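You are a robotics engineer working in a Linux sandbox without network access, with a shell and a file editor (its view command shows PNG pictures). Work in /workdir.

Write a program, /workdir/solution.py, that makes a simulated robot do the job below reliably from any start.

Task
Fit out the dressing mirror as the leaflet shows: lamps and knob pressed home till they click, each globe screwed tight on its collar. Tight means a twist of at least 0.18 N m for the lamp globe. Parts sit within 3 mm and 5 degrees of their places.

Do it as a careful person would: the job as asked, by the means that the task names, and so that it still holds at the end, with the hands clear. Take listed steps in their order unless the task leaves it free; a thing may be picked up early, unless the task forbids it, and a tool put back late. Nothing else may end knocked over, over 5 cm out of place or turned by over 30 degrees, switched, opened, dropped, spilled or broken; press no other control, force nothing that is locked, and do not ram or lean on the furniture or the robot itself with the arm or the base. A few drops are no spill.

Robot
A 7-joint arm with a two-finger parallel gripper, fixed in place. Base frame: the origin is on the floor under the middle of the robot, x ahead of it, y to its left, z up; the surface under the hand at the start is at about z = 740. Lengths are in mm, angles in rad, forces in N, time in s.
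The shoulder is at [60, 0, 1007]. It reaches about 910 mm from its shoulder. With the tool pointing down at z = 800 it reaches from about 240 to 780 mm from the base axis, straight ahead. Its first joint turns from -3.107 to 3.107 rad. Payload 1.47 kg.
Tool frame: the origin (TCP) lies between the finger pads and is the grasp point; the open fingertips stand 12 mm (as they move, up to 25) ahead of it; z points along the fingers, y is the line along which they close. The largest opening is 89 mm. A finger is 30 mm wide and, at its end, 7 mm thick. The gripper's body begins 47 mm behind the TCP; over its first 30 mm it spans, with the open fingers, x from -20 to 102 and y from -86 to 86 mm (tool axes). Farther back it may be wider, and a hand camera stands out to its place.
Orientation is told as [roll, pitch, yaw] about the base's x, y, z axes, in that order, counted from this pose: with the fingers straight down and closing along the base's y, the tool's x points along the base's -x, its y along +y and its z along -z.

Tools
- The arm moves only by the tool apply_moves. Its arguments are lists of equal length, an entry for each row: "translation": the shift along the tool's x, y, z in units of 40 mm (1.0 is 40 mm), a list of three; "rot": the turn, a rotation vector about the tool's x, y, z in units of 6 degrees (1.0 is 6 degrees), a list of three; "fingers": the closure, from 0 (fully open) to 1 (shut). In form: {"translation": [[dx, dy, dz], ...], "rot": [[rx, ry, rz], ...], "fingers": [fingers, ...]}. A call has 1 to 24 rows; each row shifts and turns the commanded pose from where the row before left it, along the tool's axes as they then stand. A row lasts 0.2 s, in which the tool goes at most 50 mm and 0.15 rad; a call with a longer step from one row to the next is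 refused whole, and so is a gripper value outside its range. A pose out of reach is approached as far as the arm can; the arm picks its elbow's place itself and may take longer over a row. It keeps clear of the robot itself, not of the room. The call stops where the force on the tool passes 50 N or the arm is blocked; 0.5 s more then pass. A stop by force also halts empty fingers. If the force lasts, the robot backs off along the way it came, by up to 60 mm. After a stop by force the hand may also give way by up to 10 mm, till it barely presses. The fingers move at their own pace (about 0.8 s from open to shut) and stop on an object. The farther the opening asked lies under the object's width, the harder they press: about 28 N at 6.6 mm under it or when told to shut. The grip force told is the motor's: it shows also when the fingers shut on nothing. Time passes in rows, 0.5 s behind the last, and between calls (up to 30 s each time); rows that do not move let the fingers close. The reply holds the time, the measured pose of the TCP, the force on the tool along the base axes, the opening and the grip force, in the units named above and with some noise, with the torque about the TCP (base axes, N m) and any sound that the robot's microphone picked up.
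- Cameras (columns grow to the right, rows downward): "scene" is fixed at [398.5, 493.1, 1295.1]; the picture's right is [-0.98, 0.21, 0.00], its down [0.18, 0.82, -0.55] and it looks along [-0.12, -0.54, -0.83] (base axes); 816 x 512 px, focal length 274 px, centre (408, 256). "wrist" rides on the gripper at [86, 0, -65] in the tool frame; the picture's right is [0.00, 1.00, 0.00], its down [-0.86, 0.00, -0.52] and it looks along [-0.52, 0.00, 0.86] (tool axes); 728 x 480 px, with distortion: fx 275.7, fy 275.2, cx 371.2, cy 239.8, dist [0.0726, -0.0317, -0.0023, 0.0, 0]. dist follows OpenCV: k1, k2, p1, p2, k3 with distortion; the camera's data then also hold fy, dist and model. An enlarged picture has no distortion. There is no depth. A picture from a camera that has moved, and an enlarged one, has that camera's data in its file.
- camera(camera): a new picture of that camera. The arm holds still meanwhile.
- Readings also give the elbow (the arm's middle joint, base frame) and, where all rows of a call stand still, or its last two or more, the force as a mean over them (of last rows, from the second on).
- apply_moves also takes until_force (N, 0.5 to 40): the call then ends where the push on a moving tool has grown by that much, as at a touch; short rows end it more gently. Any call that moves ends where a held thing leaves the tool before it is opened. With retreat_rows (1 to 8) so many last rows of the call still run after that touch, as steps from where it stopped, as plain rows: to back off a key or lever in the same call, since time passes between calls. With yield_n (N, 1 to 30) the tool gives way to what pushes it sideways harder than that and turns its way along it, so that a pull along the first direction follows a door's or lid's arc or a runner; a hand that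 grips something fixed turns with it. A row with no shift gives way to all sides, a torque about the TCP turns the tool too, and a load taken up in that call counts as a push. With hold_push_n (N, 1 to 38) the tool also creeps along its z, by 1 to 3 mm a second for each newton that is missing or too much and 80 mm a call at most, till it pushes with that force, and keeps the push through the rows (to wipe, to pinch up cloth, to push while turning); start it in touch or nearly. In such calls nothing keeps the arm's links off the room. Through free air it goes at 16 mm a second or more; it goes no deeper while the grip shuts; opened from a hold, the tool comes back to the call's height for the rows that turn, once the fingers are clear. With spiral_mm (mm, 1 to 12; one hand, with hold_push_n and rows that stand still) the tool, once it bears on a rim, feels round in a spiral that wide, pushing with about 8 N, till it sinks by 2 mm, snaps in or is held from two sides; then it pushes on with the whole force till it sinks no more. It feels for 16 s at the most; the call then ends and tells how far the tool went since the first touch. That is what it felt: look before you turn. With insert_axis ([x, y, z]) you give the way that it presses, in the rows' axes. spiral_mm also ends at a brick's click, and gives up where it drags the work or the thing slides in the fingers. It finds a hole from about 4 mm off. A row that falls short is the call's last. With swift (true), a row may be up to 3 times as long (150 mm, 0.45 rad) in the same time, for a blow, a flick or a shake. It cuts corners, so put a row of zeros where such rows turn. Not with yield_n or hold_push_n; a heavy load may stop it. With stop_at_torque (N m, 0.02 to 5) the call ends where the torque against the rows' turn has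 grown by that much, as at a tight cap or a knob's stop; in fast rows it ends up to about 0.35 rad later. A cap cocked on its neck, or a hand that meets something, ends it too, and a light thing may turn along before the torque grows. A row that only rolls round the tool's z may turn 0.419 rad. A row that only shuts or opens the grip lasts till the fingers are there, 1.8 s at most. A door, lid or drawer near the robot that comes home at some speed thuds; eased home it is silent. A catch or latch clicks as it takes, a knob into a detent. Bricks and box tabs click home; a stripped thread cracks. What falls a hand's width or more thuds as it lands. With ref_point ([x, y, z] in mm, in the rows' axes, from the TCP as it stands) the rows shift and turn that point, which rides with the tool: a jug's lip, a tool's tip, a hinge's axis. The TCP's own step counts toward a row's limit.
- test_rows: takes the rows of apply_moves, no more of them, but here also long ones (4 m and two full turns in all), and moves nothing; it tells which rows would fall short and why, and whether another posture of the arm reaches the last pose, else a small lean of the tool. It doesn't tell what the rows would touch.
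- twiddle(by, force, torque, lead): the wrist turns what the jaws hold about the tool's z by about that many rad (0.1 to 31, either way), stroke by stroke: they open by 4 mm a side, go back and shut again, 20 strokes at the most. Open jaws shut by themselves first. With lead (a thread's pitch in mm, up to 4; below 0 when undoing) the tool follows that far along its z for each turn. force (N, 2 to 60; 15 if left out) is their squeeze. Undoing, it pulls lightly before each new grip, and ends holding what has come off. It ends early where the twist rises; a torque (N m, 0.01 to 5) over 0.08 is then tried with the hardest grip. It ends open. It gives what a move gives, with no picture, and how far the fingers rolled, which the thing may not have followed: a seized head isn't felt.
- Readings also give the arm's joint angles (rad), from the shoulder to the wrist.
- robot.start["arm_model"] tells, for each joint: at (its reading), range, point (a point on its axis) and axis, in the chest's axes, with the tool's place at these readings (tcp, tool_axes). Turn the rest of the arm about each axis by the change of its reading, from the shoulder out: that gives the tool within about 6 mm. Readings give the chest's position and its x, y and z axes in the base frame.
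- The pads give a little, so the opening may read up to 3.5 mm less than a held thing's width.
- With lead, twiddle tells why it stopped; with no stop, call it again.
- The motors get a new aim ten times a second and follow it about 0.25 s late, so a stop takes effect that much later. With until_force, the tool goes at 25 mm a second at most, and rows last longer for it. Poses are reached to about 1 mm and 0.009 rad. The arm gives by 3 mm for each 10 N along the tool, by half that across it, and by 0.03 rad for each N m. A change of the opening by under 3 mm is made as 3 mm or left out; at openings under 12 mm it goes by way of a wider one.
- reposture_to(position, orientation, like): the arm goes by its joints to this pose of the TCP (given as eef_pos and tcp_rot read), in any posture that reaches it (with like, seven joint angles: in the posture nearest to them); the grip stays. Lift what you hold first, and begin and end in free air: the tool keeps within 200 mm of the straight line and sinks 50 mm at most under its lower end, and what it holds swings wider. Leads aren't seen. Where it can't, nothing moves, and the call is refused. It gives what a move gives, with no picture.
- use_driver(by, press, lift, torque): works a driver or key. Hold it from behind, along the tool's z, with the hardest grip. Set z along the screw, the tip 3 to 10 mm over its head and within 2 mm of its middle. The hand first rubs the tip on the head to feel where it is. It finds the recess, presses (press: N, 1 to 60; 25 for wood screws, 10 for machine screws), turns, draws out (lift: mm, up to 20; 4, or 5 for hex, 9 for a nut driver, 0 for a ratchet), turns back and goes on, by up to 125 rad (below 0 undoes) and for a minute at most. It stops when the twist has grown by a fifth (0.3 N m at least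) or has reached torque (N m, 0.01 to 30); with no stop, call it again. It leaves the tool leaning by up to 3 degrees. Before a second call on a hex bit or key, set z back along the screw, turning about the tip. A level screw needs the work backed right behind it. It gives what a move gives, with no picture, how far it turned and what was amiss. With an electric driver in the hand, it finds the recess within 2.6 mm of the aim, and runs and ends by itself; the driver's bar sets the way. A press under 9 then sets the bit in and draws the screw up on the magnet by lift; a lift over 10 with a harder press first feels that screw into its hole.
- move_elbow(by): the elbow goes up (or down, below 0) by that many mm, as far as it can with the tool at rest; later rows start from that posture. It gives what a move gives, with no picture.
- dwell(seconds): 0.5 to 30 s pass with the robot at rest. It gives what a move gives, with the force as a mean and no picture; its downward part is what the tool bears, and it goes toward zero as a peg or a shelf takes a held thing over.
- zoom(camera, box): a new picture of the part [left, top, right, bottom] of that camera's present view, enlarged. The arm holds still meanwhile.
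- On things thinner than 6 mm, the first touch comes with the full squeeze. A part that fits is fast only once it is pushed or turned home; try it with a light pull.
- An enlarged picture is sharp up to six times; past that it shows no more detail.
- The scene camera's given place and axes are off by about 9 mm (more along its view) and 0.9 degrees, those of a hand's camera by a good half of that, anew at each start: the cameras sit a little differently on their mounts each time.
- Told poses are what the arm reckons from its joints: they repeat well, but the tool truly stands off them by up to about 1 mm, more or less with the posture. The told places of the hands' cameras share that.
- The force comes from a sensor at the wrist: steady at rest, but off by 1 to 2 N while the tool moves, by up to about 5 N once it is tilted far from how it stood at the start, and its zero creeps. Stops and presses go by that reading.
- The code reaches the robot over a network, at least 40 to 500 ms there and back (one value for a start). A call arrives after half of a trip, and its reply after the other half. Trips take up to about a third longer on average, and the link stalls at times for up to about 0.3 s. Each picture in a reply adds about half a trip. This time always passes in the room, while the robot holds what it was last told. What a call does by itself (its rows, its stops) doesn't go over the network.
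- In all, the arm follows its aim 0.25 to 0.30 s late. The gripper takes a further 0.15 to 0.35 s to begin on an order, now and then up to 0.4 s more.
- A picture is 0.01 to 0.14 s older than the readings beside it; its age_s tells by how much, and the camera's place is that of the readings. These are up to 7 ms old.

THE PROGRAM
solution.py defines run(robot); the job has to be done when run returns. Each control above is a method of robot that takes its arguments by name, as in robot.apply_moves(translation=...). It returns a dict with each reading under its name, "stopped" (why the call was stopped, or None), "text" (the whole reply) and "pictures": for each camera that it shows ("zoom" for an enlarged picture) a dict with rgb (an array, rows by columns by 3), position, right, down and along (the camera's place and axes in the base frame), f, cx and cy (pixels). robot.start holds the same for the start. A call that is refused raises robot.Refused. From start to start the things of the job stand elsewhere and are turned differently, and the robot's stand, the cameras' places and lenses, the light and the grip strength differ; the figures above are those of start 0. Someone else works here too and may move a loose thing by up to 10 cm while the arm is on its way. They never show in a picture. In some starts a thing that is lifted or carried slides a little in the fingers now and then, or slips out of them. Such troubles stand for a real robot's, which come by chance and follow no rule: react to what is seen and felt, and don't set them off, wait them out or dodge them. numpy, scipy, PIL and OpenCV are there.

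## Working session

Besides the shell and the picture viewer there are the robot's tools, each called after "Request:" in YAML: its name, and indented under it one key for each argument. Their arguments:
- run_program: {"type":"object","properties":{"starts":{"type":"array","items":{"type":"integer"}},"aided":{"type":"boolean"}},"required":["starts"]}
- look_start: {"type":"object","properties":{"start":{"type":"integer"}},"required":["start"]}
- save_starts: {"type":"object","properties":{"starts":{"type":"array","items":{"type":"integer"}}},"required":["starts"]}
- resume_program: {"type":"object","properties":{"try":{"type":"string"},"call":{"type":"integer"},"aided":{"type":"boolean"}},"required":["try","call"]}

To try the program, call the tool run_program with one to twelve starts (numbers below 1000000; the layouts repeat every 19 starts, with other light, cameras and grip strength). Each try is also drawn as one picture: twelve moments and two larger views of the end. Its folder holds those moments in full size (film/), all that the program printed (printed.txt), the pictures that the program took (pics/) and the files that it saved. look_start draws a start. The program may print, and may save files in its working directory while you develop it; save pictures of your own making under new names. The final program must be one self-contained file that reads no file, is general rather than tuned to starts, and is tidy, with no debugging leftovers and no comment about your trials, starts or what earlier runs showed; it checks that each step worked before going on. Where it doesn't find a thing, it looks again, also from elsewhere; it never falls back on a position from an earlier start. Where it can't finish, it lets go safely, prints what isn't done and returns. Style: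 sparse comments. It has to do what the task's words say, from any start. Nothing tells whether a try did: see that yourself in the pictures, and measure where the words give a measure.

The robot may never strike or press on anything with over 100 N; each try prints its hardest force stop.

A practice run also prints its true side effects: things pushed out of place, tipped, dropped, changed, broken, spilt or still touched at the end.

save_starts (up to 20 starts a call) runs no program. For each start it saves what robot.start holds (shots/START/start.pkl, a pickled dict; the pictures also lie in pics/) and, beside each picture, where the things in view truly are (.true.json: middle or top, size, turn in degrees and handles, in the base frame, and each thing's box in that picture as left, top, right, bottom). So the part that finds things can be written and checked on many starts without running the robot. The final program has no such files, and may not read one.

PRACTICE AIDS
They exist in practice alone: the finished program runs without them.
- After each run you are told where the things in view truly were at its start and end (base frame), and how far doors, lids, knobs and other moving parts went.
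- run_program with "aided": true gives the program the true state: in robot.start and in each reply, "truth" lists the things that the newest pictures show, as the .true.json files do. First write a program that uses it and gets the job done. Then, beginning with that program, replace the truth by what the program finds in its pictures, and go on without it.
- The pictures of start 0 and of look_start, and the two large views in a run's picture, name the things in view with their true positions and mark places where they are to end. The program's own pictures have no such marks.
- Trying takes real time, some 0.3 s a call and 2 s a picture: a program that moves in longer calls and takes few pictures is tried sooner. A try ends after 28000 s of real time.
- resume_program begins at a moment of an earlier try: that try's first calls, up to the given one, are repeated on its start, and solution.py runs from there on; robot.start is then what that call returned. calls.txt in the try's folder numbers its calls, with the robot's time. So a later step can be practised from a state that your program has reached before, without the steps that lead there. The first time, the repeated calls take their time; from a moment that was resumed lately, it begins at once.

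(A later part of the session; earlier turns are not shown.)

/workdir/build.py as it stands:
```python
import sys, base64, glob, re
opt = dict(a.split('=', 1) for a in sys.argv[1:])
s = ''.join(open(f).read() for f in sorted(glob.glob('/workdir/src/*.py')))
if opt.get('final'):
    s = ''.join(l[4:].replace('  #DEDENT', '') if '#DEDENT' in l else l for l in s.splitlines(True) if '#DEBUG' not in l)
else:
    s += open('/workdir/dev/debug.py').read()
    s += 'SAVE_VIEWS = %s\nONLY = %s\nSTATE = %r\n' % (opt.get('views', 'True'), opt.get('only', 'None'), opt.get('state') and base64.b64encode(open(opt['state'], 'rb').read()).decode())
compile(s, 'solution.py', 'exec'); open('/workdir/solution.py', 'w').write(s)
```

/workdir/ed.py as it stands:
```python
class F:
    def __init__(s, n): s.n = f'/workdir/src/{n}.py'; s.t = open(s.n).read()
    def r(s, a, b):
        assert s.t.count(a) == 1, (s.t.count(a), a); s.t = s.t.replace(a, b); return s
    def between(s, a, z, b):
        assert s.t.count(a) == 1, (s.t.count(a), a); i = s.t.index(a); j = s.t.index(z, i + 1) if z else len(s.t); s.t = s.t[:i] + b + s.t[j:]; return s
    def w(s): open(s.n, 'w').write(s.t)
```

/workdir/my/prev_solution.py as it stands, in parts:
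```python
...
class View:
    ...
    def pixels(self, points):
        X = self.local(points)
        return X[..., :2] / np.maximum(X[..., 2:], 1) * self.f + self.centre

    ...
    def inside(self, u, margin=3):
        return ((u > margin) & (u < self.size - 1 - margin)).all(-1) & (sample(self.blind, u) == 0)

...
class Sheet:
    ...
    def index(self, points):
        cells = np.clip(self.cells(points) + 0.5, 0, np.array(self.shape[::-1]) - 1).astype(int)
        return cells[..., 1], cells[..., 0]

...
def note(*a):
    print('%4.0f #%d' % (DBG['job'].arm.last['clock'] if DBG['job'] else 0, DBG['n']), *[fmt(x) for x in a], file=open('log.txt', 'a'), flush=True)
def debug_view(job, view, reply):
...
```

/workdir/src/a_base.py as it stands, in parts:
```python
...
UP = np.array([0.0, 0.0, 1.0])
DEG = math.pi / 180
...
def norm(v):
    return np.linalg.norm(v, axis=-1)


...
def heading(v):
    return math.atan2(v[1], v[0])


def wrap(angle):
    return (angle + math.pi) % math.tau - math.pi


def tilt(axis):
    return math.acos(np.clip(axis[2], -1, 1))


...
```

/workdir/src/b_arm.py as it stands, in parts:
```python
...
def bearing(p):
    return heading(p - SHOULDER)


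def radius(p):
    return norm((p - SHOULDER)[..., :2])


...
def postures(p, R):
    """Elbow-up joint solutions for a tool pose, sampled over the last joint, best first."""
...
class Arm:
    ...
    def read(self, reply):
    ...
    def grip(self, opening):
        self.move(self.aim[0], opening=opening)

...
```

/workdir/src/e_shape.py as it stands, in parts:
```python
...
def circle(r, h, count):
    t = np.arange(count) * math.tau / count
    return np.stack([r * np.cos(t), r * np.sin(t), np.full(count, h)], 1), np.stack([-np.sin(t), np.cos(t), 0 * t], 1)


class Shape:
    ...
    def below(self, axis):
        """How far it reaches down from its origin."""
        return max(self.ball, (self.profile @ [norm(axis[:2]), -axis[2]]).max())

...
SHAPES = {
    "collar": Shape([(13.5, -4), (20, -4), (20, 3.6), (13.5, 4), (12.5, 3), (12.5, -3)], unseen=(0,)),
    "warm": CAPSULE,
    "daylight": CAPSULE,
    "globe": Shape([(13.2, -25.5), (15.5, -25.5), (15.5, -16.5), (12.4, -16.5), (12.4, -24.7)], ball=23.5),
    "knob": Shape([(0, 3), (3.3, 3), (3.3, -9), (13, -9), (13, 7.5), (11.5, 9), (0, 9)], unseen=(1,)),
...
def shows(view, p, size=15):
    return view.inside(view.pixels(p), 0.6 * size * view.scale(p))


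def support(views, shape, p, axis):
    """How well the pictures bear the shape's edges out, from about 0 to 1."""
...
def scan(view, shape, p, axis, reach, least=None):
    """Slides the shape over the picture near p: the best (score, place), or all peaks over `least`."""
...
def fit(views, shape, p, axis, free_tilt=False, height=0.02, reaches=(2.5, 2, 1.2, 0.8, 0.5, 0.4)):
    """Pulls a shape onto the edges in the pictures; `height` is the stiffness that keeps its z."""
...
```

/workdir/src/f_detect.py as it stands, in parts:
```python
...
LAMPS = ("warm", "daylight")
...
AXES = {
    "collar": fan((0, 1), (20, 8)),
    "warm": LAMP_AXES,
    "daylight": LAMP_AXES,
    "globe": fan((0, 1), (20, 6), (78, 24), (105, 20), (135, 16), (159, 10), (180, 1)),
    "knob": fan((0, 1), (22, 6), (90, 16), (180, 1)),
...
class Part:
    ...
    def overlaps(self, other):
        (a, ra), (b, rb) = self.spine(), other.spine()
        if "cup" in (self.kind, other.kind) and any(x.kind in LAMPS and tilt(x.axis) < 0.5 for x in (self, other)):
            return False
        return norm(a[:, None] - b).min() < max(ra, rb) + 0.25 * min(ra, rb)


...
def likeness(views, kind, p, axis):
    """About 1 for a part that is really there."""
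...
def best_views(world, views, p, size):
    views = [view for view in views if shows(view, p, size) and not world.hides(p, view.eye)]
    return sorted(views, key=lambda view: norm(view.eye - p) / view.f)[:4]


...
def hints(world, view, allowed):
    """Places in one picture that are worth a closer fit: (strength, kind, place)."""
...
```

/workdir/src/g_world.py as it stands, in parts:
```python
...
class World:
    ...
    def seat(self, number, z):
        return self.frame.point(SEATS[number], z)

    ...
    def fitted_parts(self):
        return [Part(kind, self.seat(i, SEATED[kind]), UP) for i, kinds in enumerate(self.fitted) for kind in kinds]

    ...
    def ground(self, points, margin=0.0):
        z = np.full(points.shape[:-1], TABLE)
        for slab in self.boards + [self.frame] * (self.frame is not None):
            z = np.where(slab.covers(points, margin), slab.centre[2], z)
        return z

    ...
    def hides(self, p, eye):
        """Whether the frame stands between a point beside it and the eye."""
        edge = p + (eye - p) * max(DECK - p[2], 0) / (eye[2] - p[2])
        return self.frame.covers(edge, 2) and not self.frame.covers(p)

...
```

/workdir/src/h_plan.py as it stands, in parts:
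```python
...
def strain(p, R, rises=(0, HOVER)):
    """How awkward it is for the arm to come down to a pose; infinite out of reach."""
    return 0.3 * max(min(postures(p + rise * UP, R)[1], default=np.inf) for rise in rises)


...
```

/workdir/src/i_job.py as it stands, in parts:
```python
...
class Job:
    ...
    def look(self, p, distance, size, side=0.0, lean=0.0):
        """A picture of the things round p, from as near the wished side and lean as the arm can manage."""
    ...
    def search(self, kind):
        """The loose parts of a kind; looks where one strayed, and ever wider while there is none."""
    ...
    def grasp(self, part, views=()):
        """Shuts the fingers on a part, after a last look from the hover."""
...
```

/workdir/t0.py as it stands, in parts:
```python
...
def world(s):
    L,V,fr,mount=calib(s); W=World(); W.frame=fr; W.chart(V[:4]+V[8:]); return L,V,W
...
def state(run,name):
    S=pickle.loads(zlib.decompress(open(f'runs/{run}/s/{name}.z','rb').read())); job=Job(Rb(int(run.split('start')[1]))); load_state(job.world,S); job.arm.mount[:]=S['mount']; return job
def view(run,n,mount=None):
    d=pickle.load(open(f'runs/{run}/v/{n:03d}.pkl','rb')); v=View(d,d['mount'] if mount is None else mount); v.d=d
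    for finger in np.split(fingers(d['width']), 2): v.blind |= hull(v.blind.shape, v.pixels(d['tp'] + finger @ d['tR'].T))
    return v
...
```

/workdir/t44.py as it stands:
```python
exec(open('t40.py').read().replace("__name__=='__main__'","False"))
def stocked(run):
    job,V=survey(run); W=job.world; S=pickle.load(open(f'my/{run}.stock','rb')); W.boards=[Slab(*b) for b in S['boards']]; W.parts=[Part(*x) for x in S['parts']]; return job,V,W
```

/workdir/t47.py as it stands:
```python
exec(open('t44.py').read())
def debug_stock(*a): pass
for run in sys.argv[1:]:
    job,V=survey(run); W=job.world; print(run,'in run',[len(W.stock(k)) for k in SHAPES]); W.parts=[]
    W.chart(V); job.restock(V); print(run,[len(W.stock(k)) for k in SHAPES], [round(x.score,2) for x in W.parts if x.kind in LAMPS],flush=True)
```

View /workdir/my/o.png

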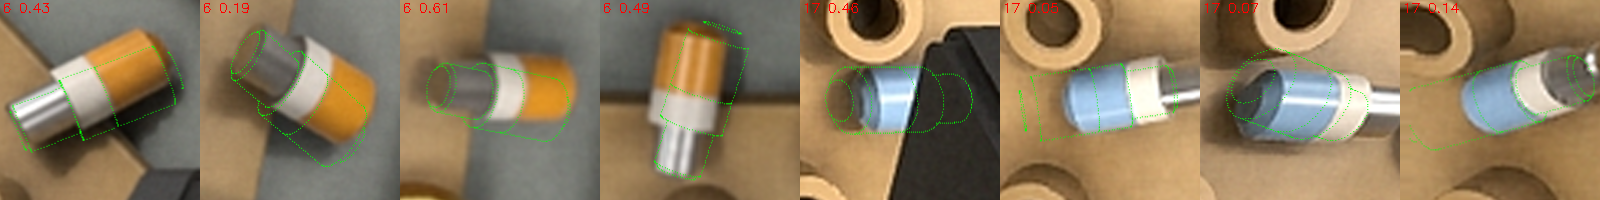

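```bash
cd /workdir && python3 - <<'E'
from ed import F
F('f_detect').between('def best_views(','def hints(','''def best_views(world, views, p, size):
    def coarseness(view):
        cut = 1 - view.inside(view.pixels(p + circle(1.2 * size, 0, 12)[0])).mean()
        return norm(view.eye - p) / view.f * (1 + 4 * cut)

    return sorted((view for view in views if shows(view, p, size) and not world.hides(p, view.eye)), key=coarseness)[:4]


def rest(world, views, lead, kind, p, axis):
    """Fits a part, first in the leading picture, and scores it by its looks and by how well it is borne."""
    shape, free = SHAPES[kind], kind != "cup"
    p, axis = fit([lead], shape, p, axis, free, 1, (2.5, 1.5, 1))
    levels = world.levels(p, shape.size)
    p = max((lead.ground(lead.pixels(p), level + shape.below(axis)) for level in levels),
            key=lambda q: support(views, shape, q, axis))
    part = Part(kind, *fit(views, shape, p, axis, free, 1, (2, 1.5, 1, 0.7, 0.5, 0.4)))
    skin = shape.skin(part.p, part.axis, 23)
    sunk = (world.ground(skin, -2) - skin[:, 2]).max()
    afloat = min(abs(part.bottom - level) for level in levels)
    part.score = likeness(views, kind, part.p, part.axis) - 0.06 * max(max(sunk, afloat) - 3, 0)
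    return part


def settle(world, views, kind, p, reach, axes=None, head=0):
    """The best fitting part of that kind whose middle, or the point `head` up its axis, is near p."""
    views, fits = best_views(world, views, p, SHAPES[kind].size), []
    for lead in views[:3 if kind in LAMPS else 1]:
        guesses = [(score, q, axis) for axis in axes or AXES[kind]
                   for score, q in scan(lead, SHAPES[kind], p - head * axis, axis, reach)]
        guesses[1:] = sorted(guesses[1:], key=lambda guess: -guess[0])[:4 if kind in LAMPS else 2]
        fits += [rest(world, views, lead, kind, q, axis) for _, q, axis in guesses]
        if any(part.score > 0.85 for part in fits):
            break
    return max(fits, key=lambda part: part.score, default=None)


def resettle(world, views, part):
    return settle(world, views, part.kind, part.p, 5, [part.axis] + [UP] * (0.1 < tilt(part.axis) < 0.6))


''').w()
F('i_job').r('''again = settle(world, views, part.kind, part.p, 5, [part.axis])
                if again''','''again = resettle(world, views, part)
                if again''').r('''again = settle(world, views, part.kind, part.p, 5, [part.axis])
            debug''','''again = resettle(world, views, part)
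            debug''').w()
E
grep -n "rest\b" src/*.py | head; sed -i 's/, flush=True)$//; s/\[round(x.score,2) for x in W.parts if x.kind in LAMPS\]/[(x.kind[0],round(tilt(x.axis)\/DEG),round(float(x.score),2)) for x in W.parts if x.kind!="cup" and x.score<1]/' t47.py; (time python3 t47.py 029_start6 038_start18 > my/a0.txt &) ; python3 t47.py 035_start8 038_start17; sleep 10; cat my/a0.txt; ./sm.sh 038_start15 | grep -i globe; grep -n "no room" runs/038_start15/log.txt | cut -c1-400
```

```text
src/b_arm.py:67:        self.rest = np.array(model["at"])
src/b_arm.py:92:            R = R @ turn(self.hinges[i] * (q[i] - self.rest[i]))
src/d_frame.py:36:        rest = (np.abs(x) < 140) & (np.abs(y) < 170) & ~border
src/d_frame.py:37:        match = cv2.filter2D(pink, -1, (border / border.sum() - rest / rest.sum()) / 2, borderType=cv2.BORDER_CONSTANT)
src/f_detect.py:86:def rest(world, views, lead, kind, p, axis):
src/f_detect.py:108:        fits += [rest(world, views, lead, kind, q, axis) for _, q, axis in guesses]
src/g_world.py:88:        """The heights that a thing near p may rest on."""
src/h_plan.py:56:    """The nearest place over p, within reach if that can be, where the hand is well clear of everything."""
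src/h_plan.py:196:def unrest(kind, axis):
src/h_plan.py:231:        return unrest(held.kind, R @ axis) + pitch ** 2 + 1.5 * max(drop, 0)
035_start8 in run [6, 3, 2, 6, 1, 6]
035_start8 [6, 4, 2, 6, 1, 6] [('g', 1, 0.85), ('k', 1, 0.97)]
038_start17 in run [0, 0, 0, 0, 0, 0]
038_start17 [6, 4, 2, 6, 1, 6] [('c', 2, 0.99), ('c', 1, 0.99), ('c', 17, 0.99), ('d', 91, 0.99), ('c', 19, 0.98), ('c', 2, 0.96), ('k', 0, 0.93)]
029_start6 in run [6, 3, 2, 6, 1, 6]
029_start6 [6, 4, 2, 6, 1, 6] [('c', 16, 0.99), ('g', 1, 0.93), ('c', 10, 0.81), ('k', 1, 0.91)]
864s #80 globe0: g(t1 c0 p0) s.64 ins4/10* tw9.285 tw9.512 i0.81@1
1027s #84 globe1: g(t1 c0 p0) s.65 ins4/10* tw8.378 !!#87 the globe is not home!! frame g(t1 c0 p0) tw10.29 i0.97@-2
1226s #93 globe2: g(t1 c0 p0) s.67 ins4/10* tw18.5 tw0.436 i0.97@-1
1354s #97 globe3: g(t2 c0 p0) s.65 ins4/10* tw18.67 tw3.176 i1.00@-3
1499s #101 globe4: g(t1 c0 p0) s.66 ins4/10* tw17.45 tw1.553 i1.03@0
1629s #105 globe5: g(t1 c0 p0) s.68 ins4/10* tw18.32 tw0.506 i1.06@0
200:1119 #87 twiddle [ 0.   0.7 17.7] 46.00 {'stopped': 'the arm has no room for the strokes', 'fingers rolled': 8.378, 'strokes': 10} 
```

```bash
cd /workdir && sed -n '180,225p' runs/038_start15/log.txt | cut -c1-220; grep -n twiddle runs/038_start15/calls.txt | cut -c1-200 | head -5; cat > t49.py <<'E'
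exec(open('t0.py').read())
import re
for run in sorted(glob.glob('runs/03[58]*'))+glob.glob('runs/026*'):
    run=os.path.basename(run); out=''
    L=open(f'runs/{run}/log.txt').read().splitlines(); last=None
    for l in L:
        if ' insert globe' in l: last=int(l.split()[1][1:])
        if ' twiddle' in l and last:
            d=view(run,last).d; job=state(run,'globe0'); n=int(re.search(r'insert globe (\d)',[x for x in L if f'#{last} insert' in x][0])[1])
            p=job.world.seat(n,810); Q,c=postures(p,d['tR'])
            print(run,n,'r %.0f'%radius(p),'side %.0f'%(wrap(heading(d['tR'][:,0])-bearing(p))/DEG),Q[0] if len(Q) else None,l[l.index('{'):][:110]); last=None
E
python3 t49.py
```

```text
 858 #80   push [ -2.5  -5.5 -14. ] [ 0.3 -0.4  1.5] [-0.3 -0.8 19. ] 
 860 #80   push [ -3.2  -6.8 -17. ] [-0.1 -0.7  0.7] [ 1.1  0.6 20.6] snap
 860 #80 press 21 snap None
 864 #80 ===== globe 0 real 1023
 876 #82 hover globe[574.9 317.1 773.7] t1 1.46 1.38
 876 #82 grasp globe [574.9 317.1 773.7] 0.75 cost 0.33 pitch 0.00 46.51 56.51 [-0.5  0.  13.2]
 884 #82 shut 46.80 [0.00 -0.30 -0.10]
 888 #83 held [ 0.2  0.1 -0.1] -0.76 -1.35 0.17 [1.52 1.52 1.01 0.88]
 888 #83 seat [ 0.1  0.1 -0. ] 0.64
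 896 #83 insert globe 0 room 10.00 depth 3.88 off [-0.2  0. ] [-0.30 -0.60 0.80] True 
 962 #83 twiddle [-0.5 -0.  17.8] 68.20 {'stopped': None, 'fingers rolled': 9.285, 'strokes': 9} 
1024 #83 twiddle [-1.1 -0.1 14.8] 67.50 {'stopped': 'the twist at the wrist rose to the torque asked for', 'fingers rolled': 9.512, 'strokes': 6} 
1027 #84 inspect globe 0.81 1 (np.float64(0.0), np.float64(0.0))
1027 #84 ===== globe 1 real 1209
1039 #86 hover globe[483.  174.3 773.4] t1 1.47 1.38 (array([-0. ,  0.3,  0.4]), 0)
1039 #86 grasp globe [483.  174.3 773.4] 0.70 cost 0.19 pitch 0.00 46.42 56.42 [-0.5  0.  13.1]
1047 #86 shut 47.20 [0.20 -0.40 0.10]
1052 #87 held [ 0.2  0.3 -0.5] -0.59 -1.39 -0.15 [1.28 1.28 0.80 0.85]
1052 #87 seat [-0.2  0.1 -0. ] 0.65
1060 #87 insert globe 1 room 10.00 depth 3.54 off [-0.   0.1] [0.20 -0.20 0.60] True 
1119 #87 twiddle [ 0.   0.7 17.7] 46.00 {'stopped': 'the arm has no room for the strokes', 'fingers rolled': 8.378, 'strokes': 10} 
1122 #87 TROUBLE the globe is not home
1122 #87   at [293.3 477.4 820.2] 65.50 None 
1135 #89 frame [430.9 451.7 768. ] 44.86 [ -0.2   1.4 -11.4   0.4  -0.9   0.7  -0.5] 11 [0.1 0.2 1. ]
1164 #92 hover globe[292.3 474.8 801.8] t1 1.15 1.15 (array([-0.7, -2.2, -2.2]), 0)
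1164 #92 grasp globe [292.3 474.8 801.8] 1.13 cost 0.19 pitch 0.00 46.46 56.46 [-0.5  0.  13.1]
1172 #92 shut 46.00 [0.00 -0.60 -0.30]
1223 #92 twiddle [-0.3 -0.2 11.7] 67.50 {'stopped': 'the twist at the wrist rose to the torque asked for', 'fingers rolled': 10.297, 'strokes': 6} 
1226 #93 inspect globe 0.97 -2 (np.float64(-0.7), np.float64(-0.7))
1226 #93 ===== globe 2 real 1437
1238 #95 hover globe[700.8 241.  773.7] t1 1.66 1.66
1238 #95 grasp globe [700.8 241.  773.7] 1.00 cost 0.30 pitch 0.00 46.44 56.44 [-0.5 -0.  13.1]
1246 #95 shut 46.80 [0.40 -0.80 0.20]
1251 #96 held [-0.3  0.5  0.5] -1.00 -0.83 0.18 [1.31 1.31 0.86 0.61]
1251 #96 seat [ 0.5  0.3 -0. ] 0.67
1259 #96 insert globe 2 room 10.00 depth 4.50 off [-0.1 -0.3] [-0.10 -0.60 0.30] True 
1328 #96 twiddle [-0.5  1.6 16. ] 69.00 {'stopped': None, 'fingers rolled': 18.5, 'strokes': 7} 
1351 #96 twiddle [ 0.1  0.8 16.5] 68.60 {'stopped': 'the twist at the wrist rose to the torque asked for', 'fingers rolled': 0.436, 'strokes': 2} 
1354 #97 inspect globe 0.97 -1 (np.float64(0.0), np.float64(0.0))
1354 #97 ===== globe 3 real 1609
1365 #99 hover globe[689.  165.5 767.2] t2 1.08 1.43 (array([ 0. ,  2.5, -5.8]), 0)
1365 #99 grasp globe [689.  165.5 767.2] 2.17 cost 0.19 pitch 0.00 46.52 56.52 [-0.5 -0.  13.4]
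1373 #99 shut 46.80 [-0.30 -0.50 0.60]
1379 #100 held [-0.6  1.2 -2. ] 2.16 1.95 -0.11 [0.93 1.10 0.96 0.94]
1379 #100 seat [ 0.2  0.  -0. ] 0.65
1388 #100 insert globe 3 room 10.00 depth 4.15 off [0.5 0.1] [-0.40 -0.70 1.30] True 
437:437 961.6 s twiddle
438:438 1024.3 s twiddle
460:460 1118.8 s twiddle
483:483 1223.3 s twiddle
504:504 1327.5 s twiddle
035_start10 0 r 514 side 57 [ 0.61  0.37 -0.03  2.05 -0.01  0.73 -0.98] {'stopped': None, 'fingers rolled': 16.93, 'strokes': 6} 
035_start10 1 r 517 side -29 [ 1.02  0.38  0.01  2.01 -0.    0.77  0.5 ] {'stopped': None, 'fingers rolled': 18.326, 'strokes': 7} 
035_start10 2 r 671 side -36 [ 0.62  0.88 -0.    1.18  0.    1.09  0.62] {'stopped': None, 'fingers rolled': 17.977, 'strokes': 7} 
035_start10 3 r 674 side 50 [ 0.97  0.89 -0.01  1.16 -0.    1.1  -0.86] {'stopped': None, 'fingers rolled': 16.406, 'strokes': 6} 
035_start10 4 r 592 side 100 [ 0.59  0.59  0.01  1.7  -0.02  0.85 -1.74] {'stopped': 'the twist at the wrist rose to the torque asked for', 'fingers rolled': 18.797, 'strokes': 8} 
035_start10 5 r 595 side 18 [ 1.04  0.77 -0.02  1.35 -0.06  1.24 -0.26] {'stopped': 'the twist at the wrist rose to the torque asked for', 'fingers rolled': 18.309, 'strokes': 8} 
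035_start11 0 r 465 side 149 [ 0.56  0.22 -0.01  2.27 -0.01  0.64 -2.58] {'stopped': None, 'fingers rolled': 17.977, 'strokes': 6} 
035_start11 1 r 469 side 135 [ 1.05  0.23 -0.    2.25 -0.02  0.65 -2.34] {'stopped': 'the twist at the wrist rose to the torque asked for', 'fingers rolled': 18.884, 'strokes': 8} 
035_start11 2 r 622 side 40 [ 0.61  0.69 -0.01  1.52  0.    0.95 -0.7 ] {'stopped': 'the twist at the wrist rose to the torque asked for', 'fingers rolled': 18.78, 'strokes': 8} 
035_start11 3 r 625 side 34 [ 0.99  0.71 -0.01  1.48 -0.01  0.97 -0.58] {'stopped': 'the twist at the wrist rose to the torque asked for', 'fingers rolled': 18.483, 'strokes': 8} 
035_start11 4 r 543 side 27 [ 0.6   0.45 -0.01  1.92 -0.    0.78 -0.46] {'stopped': None, 'fingers rolled': 16.406, 'strokes': 6} 
035_start11 5 r 546 side 107 [ 1.02  0.45 -0.01  1.92 -0.01  0.76 -1.86] {'stopped': 'the twist at the wrist rose to the torque asked for', 'fingers rolled': 18.972, 'strokes': 8} 
035_start7 0 r 507 side 112 [ 0.68  0.34 -0.01  2.09 -0.01  0.7  -1.94] {'stopped': 'the twist at the wrist rose to the torque asked for', 'fingers rolled': 18.71, 'strokes': 8} 
035_start7 1 r 532 side 86 [ 1.13  0.42 -0.01  1.97  0.    0.76 -1.5 ] {'stopped': 'the twist at the wrist rose to the torque asked for', 'fingers rolled': 18.902, 'strokes': 8} 
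035_start7 2 r 666 side 80 [ 0.68  0.85  0.03  1.25 -0.03  1.04 -1.38] {'stopped': 'the twist at the wrist rose to the torque asked for', 'fingers rolled': 18.902, 'strokes': 8} 
035_start7 3 r 686 side 75 [ 1.05  0.93 -0.    1.09 -0.02  1.11 -1.3 ] {'stopped': None, 'fingers rolled': 16.93, 'strokes': 6} 
035_start7 4 r 586 side 5 [ 0.71  0.58 -0.02  1.7   0.01  0.88 -0.1 ] {'stopped': 'the twist at the wrist rose to the torque asked for', 'fingers rolled': 18.134, 'strokes': 8} 
035_start7 5 r 609 side -92 [ 1.08  0.64 -0.01  1.61  0.03  0.9   1.58] {'stopped': None, 'fingers rolled': 17.279, 'strokes': 7} 
035_start8 0 r 505 side -61 [0.53 0.34 0.01 2.08 0.   0.72 1.06] {'stopped': None, 'fingers rolled': 17.977, 'strokes': 7} 
035_start8 1 r 500 side 107 [ 1.01  0.32 -0.    2.12 -0.01  0.7  -1.86] {'stopped': 'the twist at the wrist rose to the torque asked for', 'fingers rolled': 19.007, 'strokes': 8} 
035_start8 2 r 662 side 40 [ 0.6   0.84  0.01  1.26 -0.01  1.06 -0.7 ] {'stopped': 'the twist at the wrist rose to the torque asked for', 'fingers rolled': 18.5, 'strokes': 8} 
035_start8 3 r 658 side -10 [ 0.95  0.83  0.01  1.28 -0.01  1.05  0.18] {'stopped': None, 'fingers rolled': 18.5, 'strokes': 7} 
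035_start8 4 r 583 side 27 [ 0.58  0.57  0.    1.72 -0.01  0.87 -0.46] {'stopped': 'the twist at the wrist rose to the torque asked for', 'fingers rolled': 18.518, 'strokes': 8} 
035_start8 5 r 579 side 94 [ 1.01  0.55 -0.02  1.75 -0.02  0.85 -1.62] {'stopped': 'the twist at the wrist rose to the torque asked for', 'fingers rolled': 18.85, 'strokes': 8} 
038_start14 0 r 455 side 122 [ 0.74  0.22  0.02  2.26 -0.04  0.69 -2.1 ] {'stopped': None, 'fingers rolled': 17.453, 'strokes': 6} 
038_start14 1 r 502 side -55 [1.21 0.34 0.01 2.09 0.03 0.73 0.94] {'stopped': None, 'fingers rolled': 17.628, 'strokes': 7} 
038_start14 2 r 615 side -28 [ 0.76  0.66  0.    1.57 -0.01  0.92  0.5 ] {'stopped': None, 'fingers rolled': 18.326, 'strokes': 7} 
038_start14 3 r 650 side 146 [ 1.12  0.78 -0.    1.37 -0.    0.98 -2.54] {'stopped': 'the twist at the wrist rose to the torque asked for', 'fingers rolled': 19.007, 'strokes': 8} 
038_start14 4 r 535 side -118 [0.73 0.42 0.02 1.97 0.   0.74 2.06] {'stopped': None, 'fingers rolled': 8.36, 'strokes': 8} 
038_start14 5 r 575 side 98 [ 1.2   0.53 -0.03  1.79 -0.    0.81 -1.7 ] {'stopped': None, 'fingers rolled': 17.279, 'strokes': 6} 
038_start15 0 r 506 side -68 [0.66 0.35 0.01 2.08 0.01 0.73 1.18] {'stopped': None, 'fingers rolled': 9.285, 'strokes': 9} 
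038_start15 1 r 531 side -64 [1.08 0.41 0.03 1.98 0.01 0.75 1.1 ] {'stopped': 'the arm has no room for the strokes', 'fingers rolled': 8.378, 'strokes': 10} 
038_start15 2 r 665 side -10 [ 0.69  0.86  0.01  1.22 -0.01  1.08  0.18] {'stopped': None, 'fingers rolled': 18.5, 'strokes': 7} 
038_start15 3 r 684 side 0 [ 1.04  0.89 -0.01  1.17  0.02  1.04 -0.02] {'stopped': None, 'fingers rolled': 18.675, 'strokes': 7} 
038_start15 4 r 585 side -84 [0.68 0.57 0.   1.72 0.01 0.86 1.46] {'stopped': None, 'fingers rolled': 17.453, 'strokes': 7} 
038_start15 5 r 607 side -31 [1.07 0.65 0.   1.59 0.01 0.92 0.54] {'stopped': None, 'fingers rolled': 18.326, 'strokes': 7} 
026_start0 0 r 438 side -67 [0.07 0.16 0.04 2.36 0.02 0.63 1.14] {'stopped': None, 'fingers rolled': 17.279, 'strokes': 7} 
026_start0 1 r 518 side 117 [ 0.58  0.36 -0.    2.06 -0.02  0.7  -2.02] {'stopped': 'the twist at the wrist rose to the torque asked for', 'fingers rolled': 18.972, 'strokes': 8} 
026_start0 2 r 597 side -50 [0.08 0.61 0.   1.66 0.01 0.88 0.86] {'stopped': None, 'fingers rolled': 17.977, 'strokes': 7} 
026_start0 3 r 658 side -100 [0.43 0.8  0.   1.33 0.01 0.99 1.74] {'stopped': None, 'fingers rolled': 16.93, 'strokes': 6} 
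026_start0 4 r 517 side 24 [ 0.18  0.51 -0.05  1.79 -0.09  1.05 -0.34] {'stopped': 'the twist at the wrist rose to the torque asked for', 'fingers rolled': 18.745, 'strokes': 8} 
026_start0 5 r 586 side 31 [ 0.51  0.58 -0.01  1.71 -0.    0.87 -0.54] {'stopped': 'the twist at the wrist rose to the torque asked for', 'fingers rolled': 18.745, 'strokes': 8} 
026_start5 0 r 415 side 82 [-0.12  0.1  -0.01  2.43 -0.02  0.62 -1.42] {'stopped': 'the twist at the wrist rose to the torque asked for', 'fingers rolled': 18.989, 'strokes': 8} 
026_start5 1 r 450 side -8 [0.4  0.2  0.01 2.29 0.   0.67 0.14] {'stopped': None, 'fingers rolled': 18.326, 'strokes': 7} 
026_start5 2 r 574 side -10 [-0.11  0.7   0.01  1.47  0.03  1.2   0.14] {'stopped': None, 'fingers rolled': 18.85, 'strokes': 7} 
026_start5 3 r 600 side 13 [ 0.3   0.62 -0.    1.63 -0.01  0.9  -0.22] {'stopped': 'the twist at the wrist rose to the torque asked for', 'fingers rolled': 18.309, 'strokes': 8} 
026_start5 4 r 495 side -39 [-0.12  0.32  0.01  2.11  0.02  0.73  0.66] {'stopped': None, 'fingers rolled': 18.326, 'strokes': 7} 
026_start5 5 r 524 side 10 [ 0.36  0.4  -0.02  1.99  0.01  0.77 -0.18] {'stopped': 'the twist at the wrist rose to the torque asked for', 'fingers rolled': 18.291, 'strokes': 8} 
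```

```bash
cd /workdir && cat > t50.py <<'E'
exec(open('t0.py').read())
import re
for run in ('038_start15','038_start14','035_start8','035_start10','026_start5'):
    L=open(f'runs/{run}/log.txt').read().splitlines()
    for l in L:
        if ' insert globe' in l:
            n=int(l.split()[1][1:]); k=int(l.split()[4]); job=state(run,f'globe{k}'); W=job.world; v=view(run,n,job.arm.mount)
            if k not in (0,3): continue
            out=[]
            for i in range(k,6):
                x=settle(W,[v],'globe',W.seat(i,803),9)
                if x: out.append('%d:%.2f'%(i,x.score))
            print(run,n,out)
run='038_start15'; job=state(run,'globe1'); W=job.world
for ns in ([88],[89],[90],[91],[90,91],[88,89]):
    V=[view(run,n,job.arm.mount) for n in ns]
    print(ns,['%d:%.2f'%(i,x.score) for i in range(6) for x in [settle(W,V,'globe',W.seat(i,803),9)] if x])
E
python3 t50.py
```

```text
038_start15 83 ['0:0.40']
038_start15 100 ['3:0.44', '5:0.11']
038_start14 83 ['0:0.24', '4:0.21']
038_start14 95 ['3:0.30']
035_start8 81 ['0:0.28']
035_start8 93 ['3:0.26', '5:0.15']
035_start10 83 ['0:0.33']
035_start10 95 ['3:0.26', '5:0.19']
026_start5 85 ['0:0.18']
026_start5 97 ['3:0.54']
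[88] ['0:1.17', '1:1.21', '2:0.50', '3:0.91', '4:1.03', '5:1.03']
[89] ['0:1.15', '1:0.94', '2:0.43', '4:0.61', '5:0.23']
[90] ['1:1.40', '5:0.48']
[91] ['1:1.27', '5:0.30']
[90, 91] ['1:1.15', '5:0.26']
[88, 89] ['0:1.01', '1:0.96', '2:0.19', '3:0.91', '4:0.47', '5:0.48']
```

```bash
cd /workdir && python3 - <<'E'
from ed import F
F('g_world').r('''        layer = {"warm": 1, "daylight": 1, "globe": 2}
        return any(part.overlaps(other) for other in sockets + self.fitted_parts()
                   if layer.get(other.kind, 0) >= layer.get(part.kind, 0))
''','''        return any(part.overlaps(other) for other in sockets + self.fitted_parts()
                   if part.kind not in LAMPS or other.kind != "collar")
''').w()
F('i_job').r('''        if not 12 < arm.width < grasp.width + 3:
            arm.grip(grasp.opening)
''','''        if not (40 if part.kind == "globe" else 12) < arm.width < grasp.width + 3:
            arm.grip(grasp.opening)
            if part.kind == "globe":
                world.parts.remove(part)
                self.strayed = part.p
''').r('''        views = self.look(part.p, 225, 80)
''','''        views = self.look(part.p, 225, 80)
        if part.failed:
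            views += self.look(part.p, 200, 70, 1.5 * (-1) ** len(part.failed), 0.4)
''').w()
F('h_plan').r('''        poses.append((strain(p, R, (0, 80)) + drawn_back + rise + crowding, p + rise * UP, R))''','''        wound_up = max(wrap(bearing(p) - side) - 0.4, 0) * (held.kind == "globe")
        poses.append((strain(p, R, (0, 80)) + drawn_back + rise + crowding + wound_up, p + rise * UP, R))''').w()
F('f_detect').r('def rest(world','def fit_part(world').r('[rest(world, views, lead','[fit_part(world, views, lead').w()
E
python3 build.py
```

```text
(no output)
```

Request:
run_program:
  starts: [17,18,1,4]
  aided: true

```text
start 17: the program ran to its end; ended at 1468 s after 615 calls; force stops 1, the hardest at 50 N; side effects: none; picture: runs/041_start17/film.png
truly, at the start (base frame, mm): mirror frame middle [397.0, 411.0, 763.0], turned -44.0 degrees; lamp collar middle [223.0, 520.0, 752.0], turned -47.0 degrees; lamp collar middle [88.0, 632.0, 752.0], turned 131.0 degrees; lamp collar middle [289.0, 569.0, 750.0], turned -135.0 degrees; lamp collar middle [128.0, 575.0, 752.0], turned 44.0 degrees; lamp collar middle [79.0, 530.0, 752.0], turned 45.0 degrees; lamp collar middle [126.0, 450.0, 750.0], turned 86.0 degrees; warm lamp capsule middle [294.0, 737.0, 748.0], turned 151.0 degrees; lamp globe middle [497.0, 130.0, 773.0], turned 64.0 degrees; daylight lamp capsule middle [312.0, 669.0, 748.0], turned 4.0 degrees; lamp globe middle [645.0, -30.0, 764.0], turned -23.0 degrees; warm lamp capsule middle [237.0, 751.0, 748.0], turned -155.0 degrees; lamp globe middle [524.0, 209.0, 773.0], turned -49.0 degrees; warm lamp capsule middle [127.0, 688.0, 756.0], turned -84.0 degrees; lamp globe middle [637.0, 94.0, 773.0], turned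 141.0 degrees; daylight lamp capsule middle [238.0, 638.0, 756.0], turned -114.0 degrees
truly, at the end (base frame, mm): mirror frame middle [397.0, 411.0, 763.0], turned -44.0 degrees; lamp collar middle [424.0, 273.0, 772.0], turned -75.0 degrees; lamp collar middle [535.0, 389.0, 772.0], turned 76.0 degrees; lamp collar middle [479.0, 330.0, 772.0], turned 46.0 degrees; lamp collar middle [258.0, 434.0, 772.0], turned 69.0 degrees; lamp collar middle [370.0, 549.0, 772.0], turned -10.0 degrees; lamp collar middle [315.0, 491.0, 772.0], turned -156.0 degrees; warm lamp capsule middle [370.0, 548.0, 793.0], turned 147.0 degrees; lamp globe middle [370.0, 548.0, 801.0], turned 148.0 degrees; daylight lamp capsule middle [479.0, 331.0, 793.0], turned 79.0 degrees; lamp globe middle [314.0, 491.0, 801.0], turned 12.0 degrees; warm lamp capsule middle [258.0, 433.0, 793.0], turned -34.0 degrees; lamp globe middle [424.0, 273.0, 801.0], turned -101.0 degrees; warm lamp capsule middle [424.0, 273.0, 793.0], turned 78.0 degrees; lamp globe middle [258.0, 433.0, 801.0], turned -177.0 degrees; daylight lamp capsule middle [314.0, 491.0, 793.0], turned 118.0 degrees
The mirror is fitted out.

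start 18: the program ran to its end; ended at 1454 s after 579 calls; force stops 0; side effects: none; picture: runs/041_start18/film.png
truly, at the start (base frame, mm): mirror frame middle [411.0, 385.0, 763.0], turned -139.0 degrees; lamp collar middle [116.0, 613.0, 752.0], turned 101.0 degrees; lamp collar middle [160.0, 523.0, 752.0], turned -153.0 degrees; lamp collar middle [233.0, 499.0, 752.0], turned -45.0 degrees; lamp collar middle [47.0, 523.0, 749.0], turned 58.0 degrees; lamp collar middle [99.0, 468.0, 748.0], turned 29.0 degrees; lamp collar middle [159.0, 422.0, 750.0], turned 120.0 degrees; warm lamp capsule middle [198.0, 714.0, 753.0], turned 105.0 degrees; lamp globe middle [489.0, 85.0, 765.0], turned -133.0 degrees; daylight lamp capsule middle [316.0, 661.0, 748.0], turned 113.0 degrees; lamp globe middle [552.0, 23.0, 773.0], turned -59.0 degrees; warm lamp capsule middle [347.0, 581.0, 756.0], turned -111.0 degrees; lamp globe middle [618.0, 163.0, 773.0], turned -143.0 degrees; warm lamp capsule middle [137.0, 662.0, 748.0], turned 155.0 degrees; lamp globe middle [657.0, 67.0, 773.0], turned -11.0 degrees; daylight lamp capsule middle [195.0, 607.0, 756.0], turned -113.0 degrees
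truly, at the end (base frame, mm): mirror frame middle [410.0, 384.0, 763.0], turned -139.0 degrees; lamp collar middle [443.0, 521.0, 772.0], turned 166.0 degrees; lamp collar middle [376.0, 249.0, 772.0], turned -43.0 degrees; lamp collar middle [548.0, 399.0, 772.0], turned -25.0 degrees; lamp collar middle [270.0, 369.0, 772.0], turned 88.0 degrees; lamp collar middle [322.0, 309.0, 772.0], turned 107.0 degrees; lamp collar middle [496.0, 460.0, 772.0], turned -32.0 degrees; warm lamp capsule middle [375.0, 249.0, 793.0], turned -78.0 degrees; lamp globe middle [323.0, 309.0, 801.0], turned -69.0 degrees; daylight lamp capsule middle [496.0, 460.0, 793.0], turned 78.0 degrees; lamp globe middle [496.0, 460.0, 801.0], turned -93.0 degrees; lamp globe middle [375.0, 249.0, 801.0], turned -135.0 degrees; warm lamp capsule middle [549.0, 400.0, 793.0], turned -64.0 degrees; lamp globe middle [270.0, 369.0, 801.0], turned 107.0 degrees; daylight lamp capsule middle [323.0, 309.0, 793.0], turned -145.0 degrees; lamp globe middle [549.0, 400.0, 801.0], turned -43.0 degrees
Trying again: the collar does not show under the hand
The mirror is fitted out.

start 1: the program ran to its end; ended at 1796 s after 619 calls; force stops 0; side effects: none; picture: runs/041_start1/film.png
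truly, at the start (base frame, mm): mirror frame middle [598.0, 63.0, 763.0], turned -83.0 degrees; lamp collar middle [532.0, 434.0, 752.0], turned 128.0 degrees; lamp collar middle [515.0, 355.0, 752.0], turned -90.0 degrees; lamp collar middle [515.0, 287.0, 752.0], turned -90.0 degrees; lamp collar middle [416.0, 448.0, 750.0], turned 41.0 degrees; lamp collar middle [426.0, 378.0, 752.0], turned -54.0 degrees; lamp collar middle [447.0, 287.0, 752.0], turned -90.0 degrees; warm lamp capsule middle [722.0, 353.0, 748.0], turned 154.0 degrees; lamp globe middle [433.0, -159.0, 773.0], turned 14.0 degrees; daylight lamp capsule middle [665.0, 411.0, 756.0], turned 103.0 degrees; lamp globe middle [445.0, -237.0, 773.0], turned -170.0 degrees; warm lamp capsule middle [685.0, 355.0, 748.0], turned -59.0 degrees; lamp globe middle [552.0, -208.0, 773.0], turned -179.0 degrees; warm lamp capsule middle [597.0, 336.0, 756.0], turned 107.0 degrees; lamp globe middle [557.0, -425.0, 764.0], turned -96.0 degrees; daylight lamp capsule middle [667.0, 468.0, 748.0], turned -44.0 degrees
truly, at the end (base frame, mm): mirror frame middle [598.0, 64.0, 763.0], turned -83.0 degrees; lamp collar middle [584.0, 179.0, 772.0], turned 53.0 degrees; lamp collar middle [612.0, -51.0, 772.0], turned 85.0 degrees; lamp collar middle [692.0, -40.0, 772.0], turned 70.0 degrees; lamp collar middle [533.0, -61.0, 772.0], turned 117.0 degrees; lamp collar middle [504.0, 169.0, 772.0], turned -44.0 degrees; lamp collar middle [664.0, 188.0, 772.0], turned 111.0 degrees; warm lamp capsule middle [504.0, 168.0, 793.0], turned 80.0 degrees; lamp globe middle [663.0, 188.0, 801.0], turned 59.0 degrees; daylight lamp capsule middle [613.0, -50.0, 793.0], turned 144.0 degrees; lamp globe middle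 [613.0, -50.0, 801.0], turned -35.0 degrees; warm lamp capsule middle [692.0, -40.0, 793.0], turned 161.0 degrees; lamp globe middle [692.0, -40.0, 801.0], turned -108.0 degrees; warm lamp capsule middle [663.0, 188.0, 793.0], turned 114.0 degrees; lamp globe middle [584.0, 178.0, 801.0], turned -122.0 degrees; daylight lamp capsule middle [584.0, 178.0, 793.0], turned 95.0 degrees
The mirror is fitted out.

start 4: the program ran to its end; ended at 1515 s after 591 calls; force stops 0; side effects: none; picture: runs/041_start4/film.png
truly, at the start (base frame, mm): mirror frame middle [393.0, 420.0, 763.0], turned -47.0 degrees; lamp collar middle [87.0, 643.0, 752.0], turned 170.0 degrees; lamp collar middle [148.0, 580.0, 752.0], turned -45.0 degrees; lamp collar middle [197.0, 532.0, 752.0], turned -45.0 degrees; lamp collar middle [35.0, 559.0, 752.0], turned 178.0 degrees; lamp collar middle [69.0, 496.0, 748.0], turned -115.0 degrees; lamp collar middle [143.0, 426.0, 749.0], turned -5.0 degrees; warm lamp capsule middle [205.0, 770.0, 748.0], turned 69.0 degrees; lamp globe middle [444.0, 151.0, 773.0], turned 160.0 degrees; daylight lamp capsule middle [230.0, 799.0, 748.0], turned 176.0 degrees; lamp globe middle [723.0, -6.0, 763.0], turned 44.0 degrees; warm lamp capsule middle [287.0, 699.0, 748.0], turned -65.0 degrees; lamp globe middle [515.0, 240.0, 773.0], turned 63.0 degrees; warm lamp capsule middle [281.0, 594.0, 756.0], turned 50.0 degrees; lamp globe middle [631.0, 204.0, 773.0], turned 104.0 degrees; daylight lamp capsule middle [258.0, 553.0, 756.0], turned 122.0 degrees
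truly, at the end (base frame, mm): mirror frame middle [392.0, 419.0, 763.0], turned -47.0 degrees; lamp collar middle [530.0, 390.0, 772.0], turned 25.0 degrees; lamp collar middle [313.0, 503.0, 772.0], turned -89.0 degrees; lamp collar middle [372.0, 558.0, 772.0], turned -5.0 degrees; lamp collar middle [471.0, 335.0, 772.0], turned -26.0 degrees; lamp collar middle [255.0, 448.0, 772.0], turned -56.0 degrees; lamp collar middle [413.0, 280.0, 772.0], turned -38.0 degrees; warm lamp capsule middle [412.0, 280.0, 793.0], turned 150.0 degrees; lamp globe middle [471.0, 335.0, 801.0], turned -127.0 degrees; daylight lamp capsule middle [314.0, 503.0, 793.0], turned -179.0 degrees; lamp globe middle [314.0, 503.0, 801.0], turned 93.0 degrees; warm lamp capsule middle [529.0, 389.0, 793.0], turned -179.0 degrees; lamp globe middle [412.0, 280.0, 801.0], turned -172.0 degrees; warm lamp capsule middle [255.0, 448.0, 793.0], turned 133.0 degrees; lamp globe middle [255.0, 448.0, 801.0], turned -6.0 degrees; daylight lamp capsule middle [471.0, 335.0, 793.0], turned 147.0 degrees
Trying again: the collar does not show under the hand
The mirror is fitted out.
```

```bash
cd /workdir; ./sm.sh 041_start17 041_start18 041_start1 041_start4 | cut -c1-260
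```

```text
##### 041_start17

53s #17 collar0: g(t0 c2 p0) s.58 ins18/18 i1.03@0
112s #21 collar1: g(t1 c4 p-0) s.54 ins18/18 i0.94@-2
146s #25 collar2: g(t0 c2 p0) s.50 ins18/18 i1.14@0
177s #29 collar3: g(t1 c2 p0) s.52 ins18/18 i1.21@-1
207s #33 collar4: g(t19 c3 p-19) s.54 ins18/18 i1.17@0
242s #37 collar5: g(t17 c3 p17) s.50 ins18/18 i0.90@0
275s #41 warm0: g(t91 c8 p-35) s.51 ins8/8 i1.29@2 P13
321s #45 warm1: g(t90 c15 p-25) REF lay g(t90 c6 p-25) s.60(1.3) ins7/7 i1.52@2 P18
395s #52 warm2: g(t89 c15 p12) lay g(t90 c4 p-25) s.49 ins6/7 i1.73@2 P18
466s #59 warm3: g(t90 c15 p25) lay* g(t90 c4 p-25) s.61 ins8/8 i1.56@2 P18
538s #66 daylight4: g(t90 c13 p0) lay g(t90 c4 p-25) s.59(1.3) ins8/8 i1.41@3 P32
613s #73 daylight5: g(t89 c19 p-1) lay g(t90 c5 p-25) s.61 ins8/8 i1.44@3 P32
692s #81 globe0: g(t1 c0 p0) s.58 ins4/10* tw18.15 tw0.698 i1.00@0
812s #85 globe1: g(t1 c0 p0) s.63 ins4/10* tw18.83 i0.83@-1
922s #89 globe2: g(t1 c0 p0) s.66 ins4/10* tw18.48 i1.00@0
1030s #93 globe3: g(t1 c0 p0) s.62 ins3/10* tw18.5 i0.93@0
1135s #97 globe4: g(t0 c0 p12) s.55 ins4/10* tw18.88 i0.98@0
1247s #101 globe5: g(t158 c25 p-25) lay g(t78 c13 p-25) lay g(t1 c0 p0) s.63 ins4/10* tw17.27 tw1.484 i0.92@0
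1420s #111 knob6: g(t1 c2 p-0) s.41 ins11/11* i1.07@0 P24
1466 #115 end real 2342
##### 041_start18

54s #17 collar0: !!#19 the collar does not show under the hand!! gone-collar g(t14 c3 p2) s.55 ins15/15 i0.96@0
128s #23 collar1: g(t0 c2 p0) s.46 ins18/18 i1.07@-1
161s #27 collar2: g(t1 c2 p1) s.51 ins18/18 i1.23@-1
201s #31 collar3: g(t1 c2 p1) s.53 ins19/18 i1.00@-2
235s #35 collar4: g(t0 c2 p0) s.47 ins19/18 i1.08@-1
271s #39 collar5: g(t18 c3 p-18) s.51 ins17/18 i1.24@-1
304s #43 warm0: g(t89 c13 p0) lay g(t90 c4 p-25) s.58 ins8/7 i1.56@2 P18
376s #50 warm1: g(t89 c14 p0) lay g(t90 c4 p-25) s.59 ins9/8 i1.71@1 P27
459s #57 warm2: g(t111 c14 p12) lay g(t90 c5 p-25) s.62 ins8/7 i1.68@1 P21
534s #64 warm3: g(t89 c15 p0) lay g(t90 c5 p-25) s.61 ins8/8 i1.75@1 P22
615s #71 daylight4: g(t90 c5 p-25) s.55 ins10/9 i1.70@1 P26
661s #75 daylight5: g(t90 c12 p0) lay g(t90 c4 p-25) s.51 ins7/7 i1.65@1 P28
741s #82 globe0: g(t1 c0 p0) s.62 ins4/10* tw18.98 i0.90@-1
849s #86 globe1: g(t1 c0 p0) s.63 ins5/10* tw18.88 i0.78@1
957s #90 globe2: g(t1 c0 p0) s.57 ins4/10* tw18.67 i0.83@0
1064s #94 globe3: g(t1 c0 p0) s.60(1.2) ins4/10* tw18.5 i1.01@0
1171s #98 globe4: g(t1 c0 p0) s.58 ins4/10* tw18.57 i0.85@0
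1281s #102 globe5: g(t1 c0 p0) s.54(1.7) ins4/10* tw18.67 tw0.175 i0.95@0
1403s #106 knob6: g(t0 c2 p-0) s.43(1.3) ins3/11* WB11 i1.03@0 P22
1452 #110 end real 1821
##### 041_start1

79s #17 collar0: g(t19 c2 p-19) s.52 ins16/16 i1.16@-1
151s #21 collar1: g(t0 c2 p0) s.57 ins18/18 i1.06@-1
195s #25 collar2: g(t2 c3 p1) s.55 ins18/18 i1.19@-1
240s #29 collar3: g(t0 c2 p0) s.57 ins19/18 i1.05@0
281s #33 collar4: g(t0 c2 p-0) s.54 ins18/18 i1.18@-1
320s #37 collar5: g(t1 c2 p0) s.61 ins18/18 i1.15@-2
359s #41 warm0: g(t90 c10 p-25) s.62 ins9/8 i1.73@0 P17
420s #45 warm1: g(t90 c15 p25) lay g(t90 c6 p-25) s.61 ins7/7 i1.55@2 P29
517s #52 warm2: g(t89 c15 p12) lay g(t90 c5 p-25) s.58 ins7/7 i1.74@1 P30
621s #59 warm3: g(t90 c16 p0) lay g(t90 c4 p-25) s.59 ins7/7 i1.73@1 P29
726s #66 daylight4: g(t89 c14 p12) lay g(t90 c5 p-25) s.62 ins6/6 i1.66@1 P27
822s #73 daylight5: g(t89 c15 p12) lay g(t90 c5 p-25) s.63 ins8/8 i1.55@1 P26
918s #80 globe0: g(t1 c0 p0) s.65 ins5/10* tw17.97 tw0.698 i0.87@-1
1044s #84 globe1: g(t1 c0 p0) s.65 ins4/10* tw16.40 tw2.409 i0.99@0
1172s #88 globe2: g(t1 c0 p0) s.61 ins5/10* tw19.05 i0.93@0
1291s #92 globe3: g(t1 c0 p0) s.66 ins4/10* tw18.64 i0.82@0
1411s #96 globe4: g(t0 c0 p0) s.59 ins4/10* tw18.90 i0.95@0
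1529s #100 globe5: g(t158 c25 p-25) lay g(t78 c13 p-25) lay g(t1 c0 p0) s.60 ins4/10* tw18.11 i1.03@0
1730s #111 knob6: g(t0 c2 p-0) s.52 ins10/11 i1.14@0 P20
1794 #115 end real 2628
##### 041_start4

61s #17 collar0: g(t14 c0 p2) s.67 ins11/11 i0.76@0
120s #21 collar1: g(t14 c2 p-2) s.52 ins14/14 i1.22@-1
160s #25 collar2: g(t0 c2 p-0) s.53 ins18/18 i1.16@-1
199s #29 collar3: !!#31 the collar does not show under the hand!! gone-collar g(t1 c3 p1) s.54 ins18/18 i0.92@-2
248s #35 collar4: g(t0 c2 p0) s.55 ins18/18 i1.06@0
284s #39 collar5: g(t1 c3 p-0) s.59 ins19/18 i0.88@-1
316s #43 warm0: g(t90 c6 p-25) s.60 ins6/6 i1.68@2 P19
369s #47 warm1: g(t90 c8 p-25) s.58 ins11/12 i1.42@0 P34
425s #51 warm2: g(t90 c13 p-12) lay g(t90 c6 p-25) s.58 ins7/8 i1.77@1 P24
510s #58 warm3: g(t90 c17 p0) lay g(t90 c5 p-25) s.62 ins8/7 i1.74@0 P28
601s #65 daylight4: g(t89 c14 p0) lay g(t90 c6 p-25) s.59 ins6/7 i1.60@2 P19
681s #72 daylight5: g(t89 c16 p38) lay g(t90 c5 p-25) s.61 ins7/7 i1.61@0 P17
764s #79 globe0: g(t1 c0 p0) s.65 ins4/10* tw18.65 i0.84@0
874s #83 globe1: g(t1 c0 p0) s.67 ins4/10* tw18.76 i0.90@0
986s #87 globe2: g(t1 c0 p0) s.60 ins4/10* tw18.67 tw0.192 i0.91@0
1108s #91 globe3: g(t1 c0 p0) s.70 ins4/10* tw18.90 i0.93@0
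1216s #95 globe4: g(t1 c0 p0) s.61 ins4/10* tw18.57 i0.87@0
1324s #99 globe5: g(t78 c13 p-25) lay g(t1 c0 p0) s.52 ins4/10* tw18.58 i0.78@-1
1465s #106 knob6: g(t0 c2 p-0) s.42 ins11/11 i1.06@-1 P25
1514 #110 end real 1815
```

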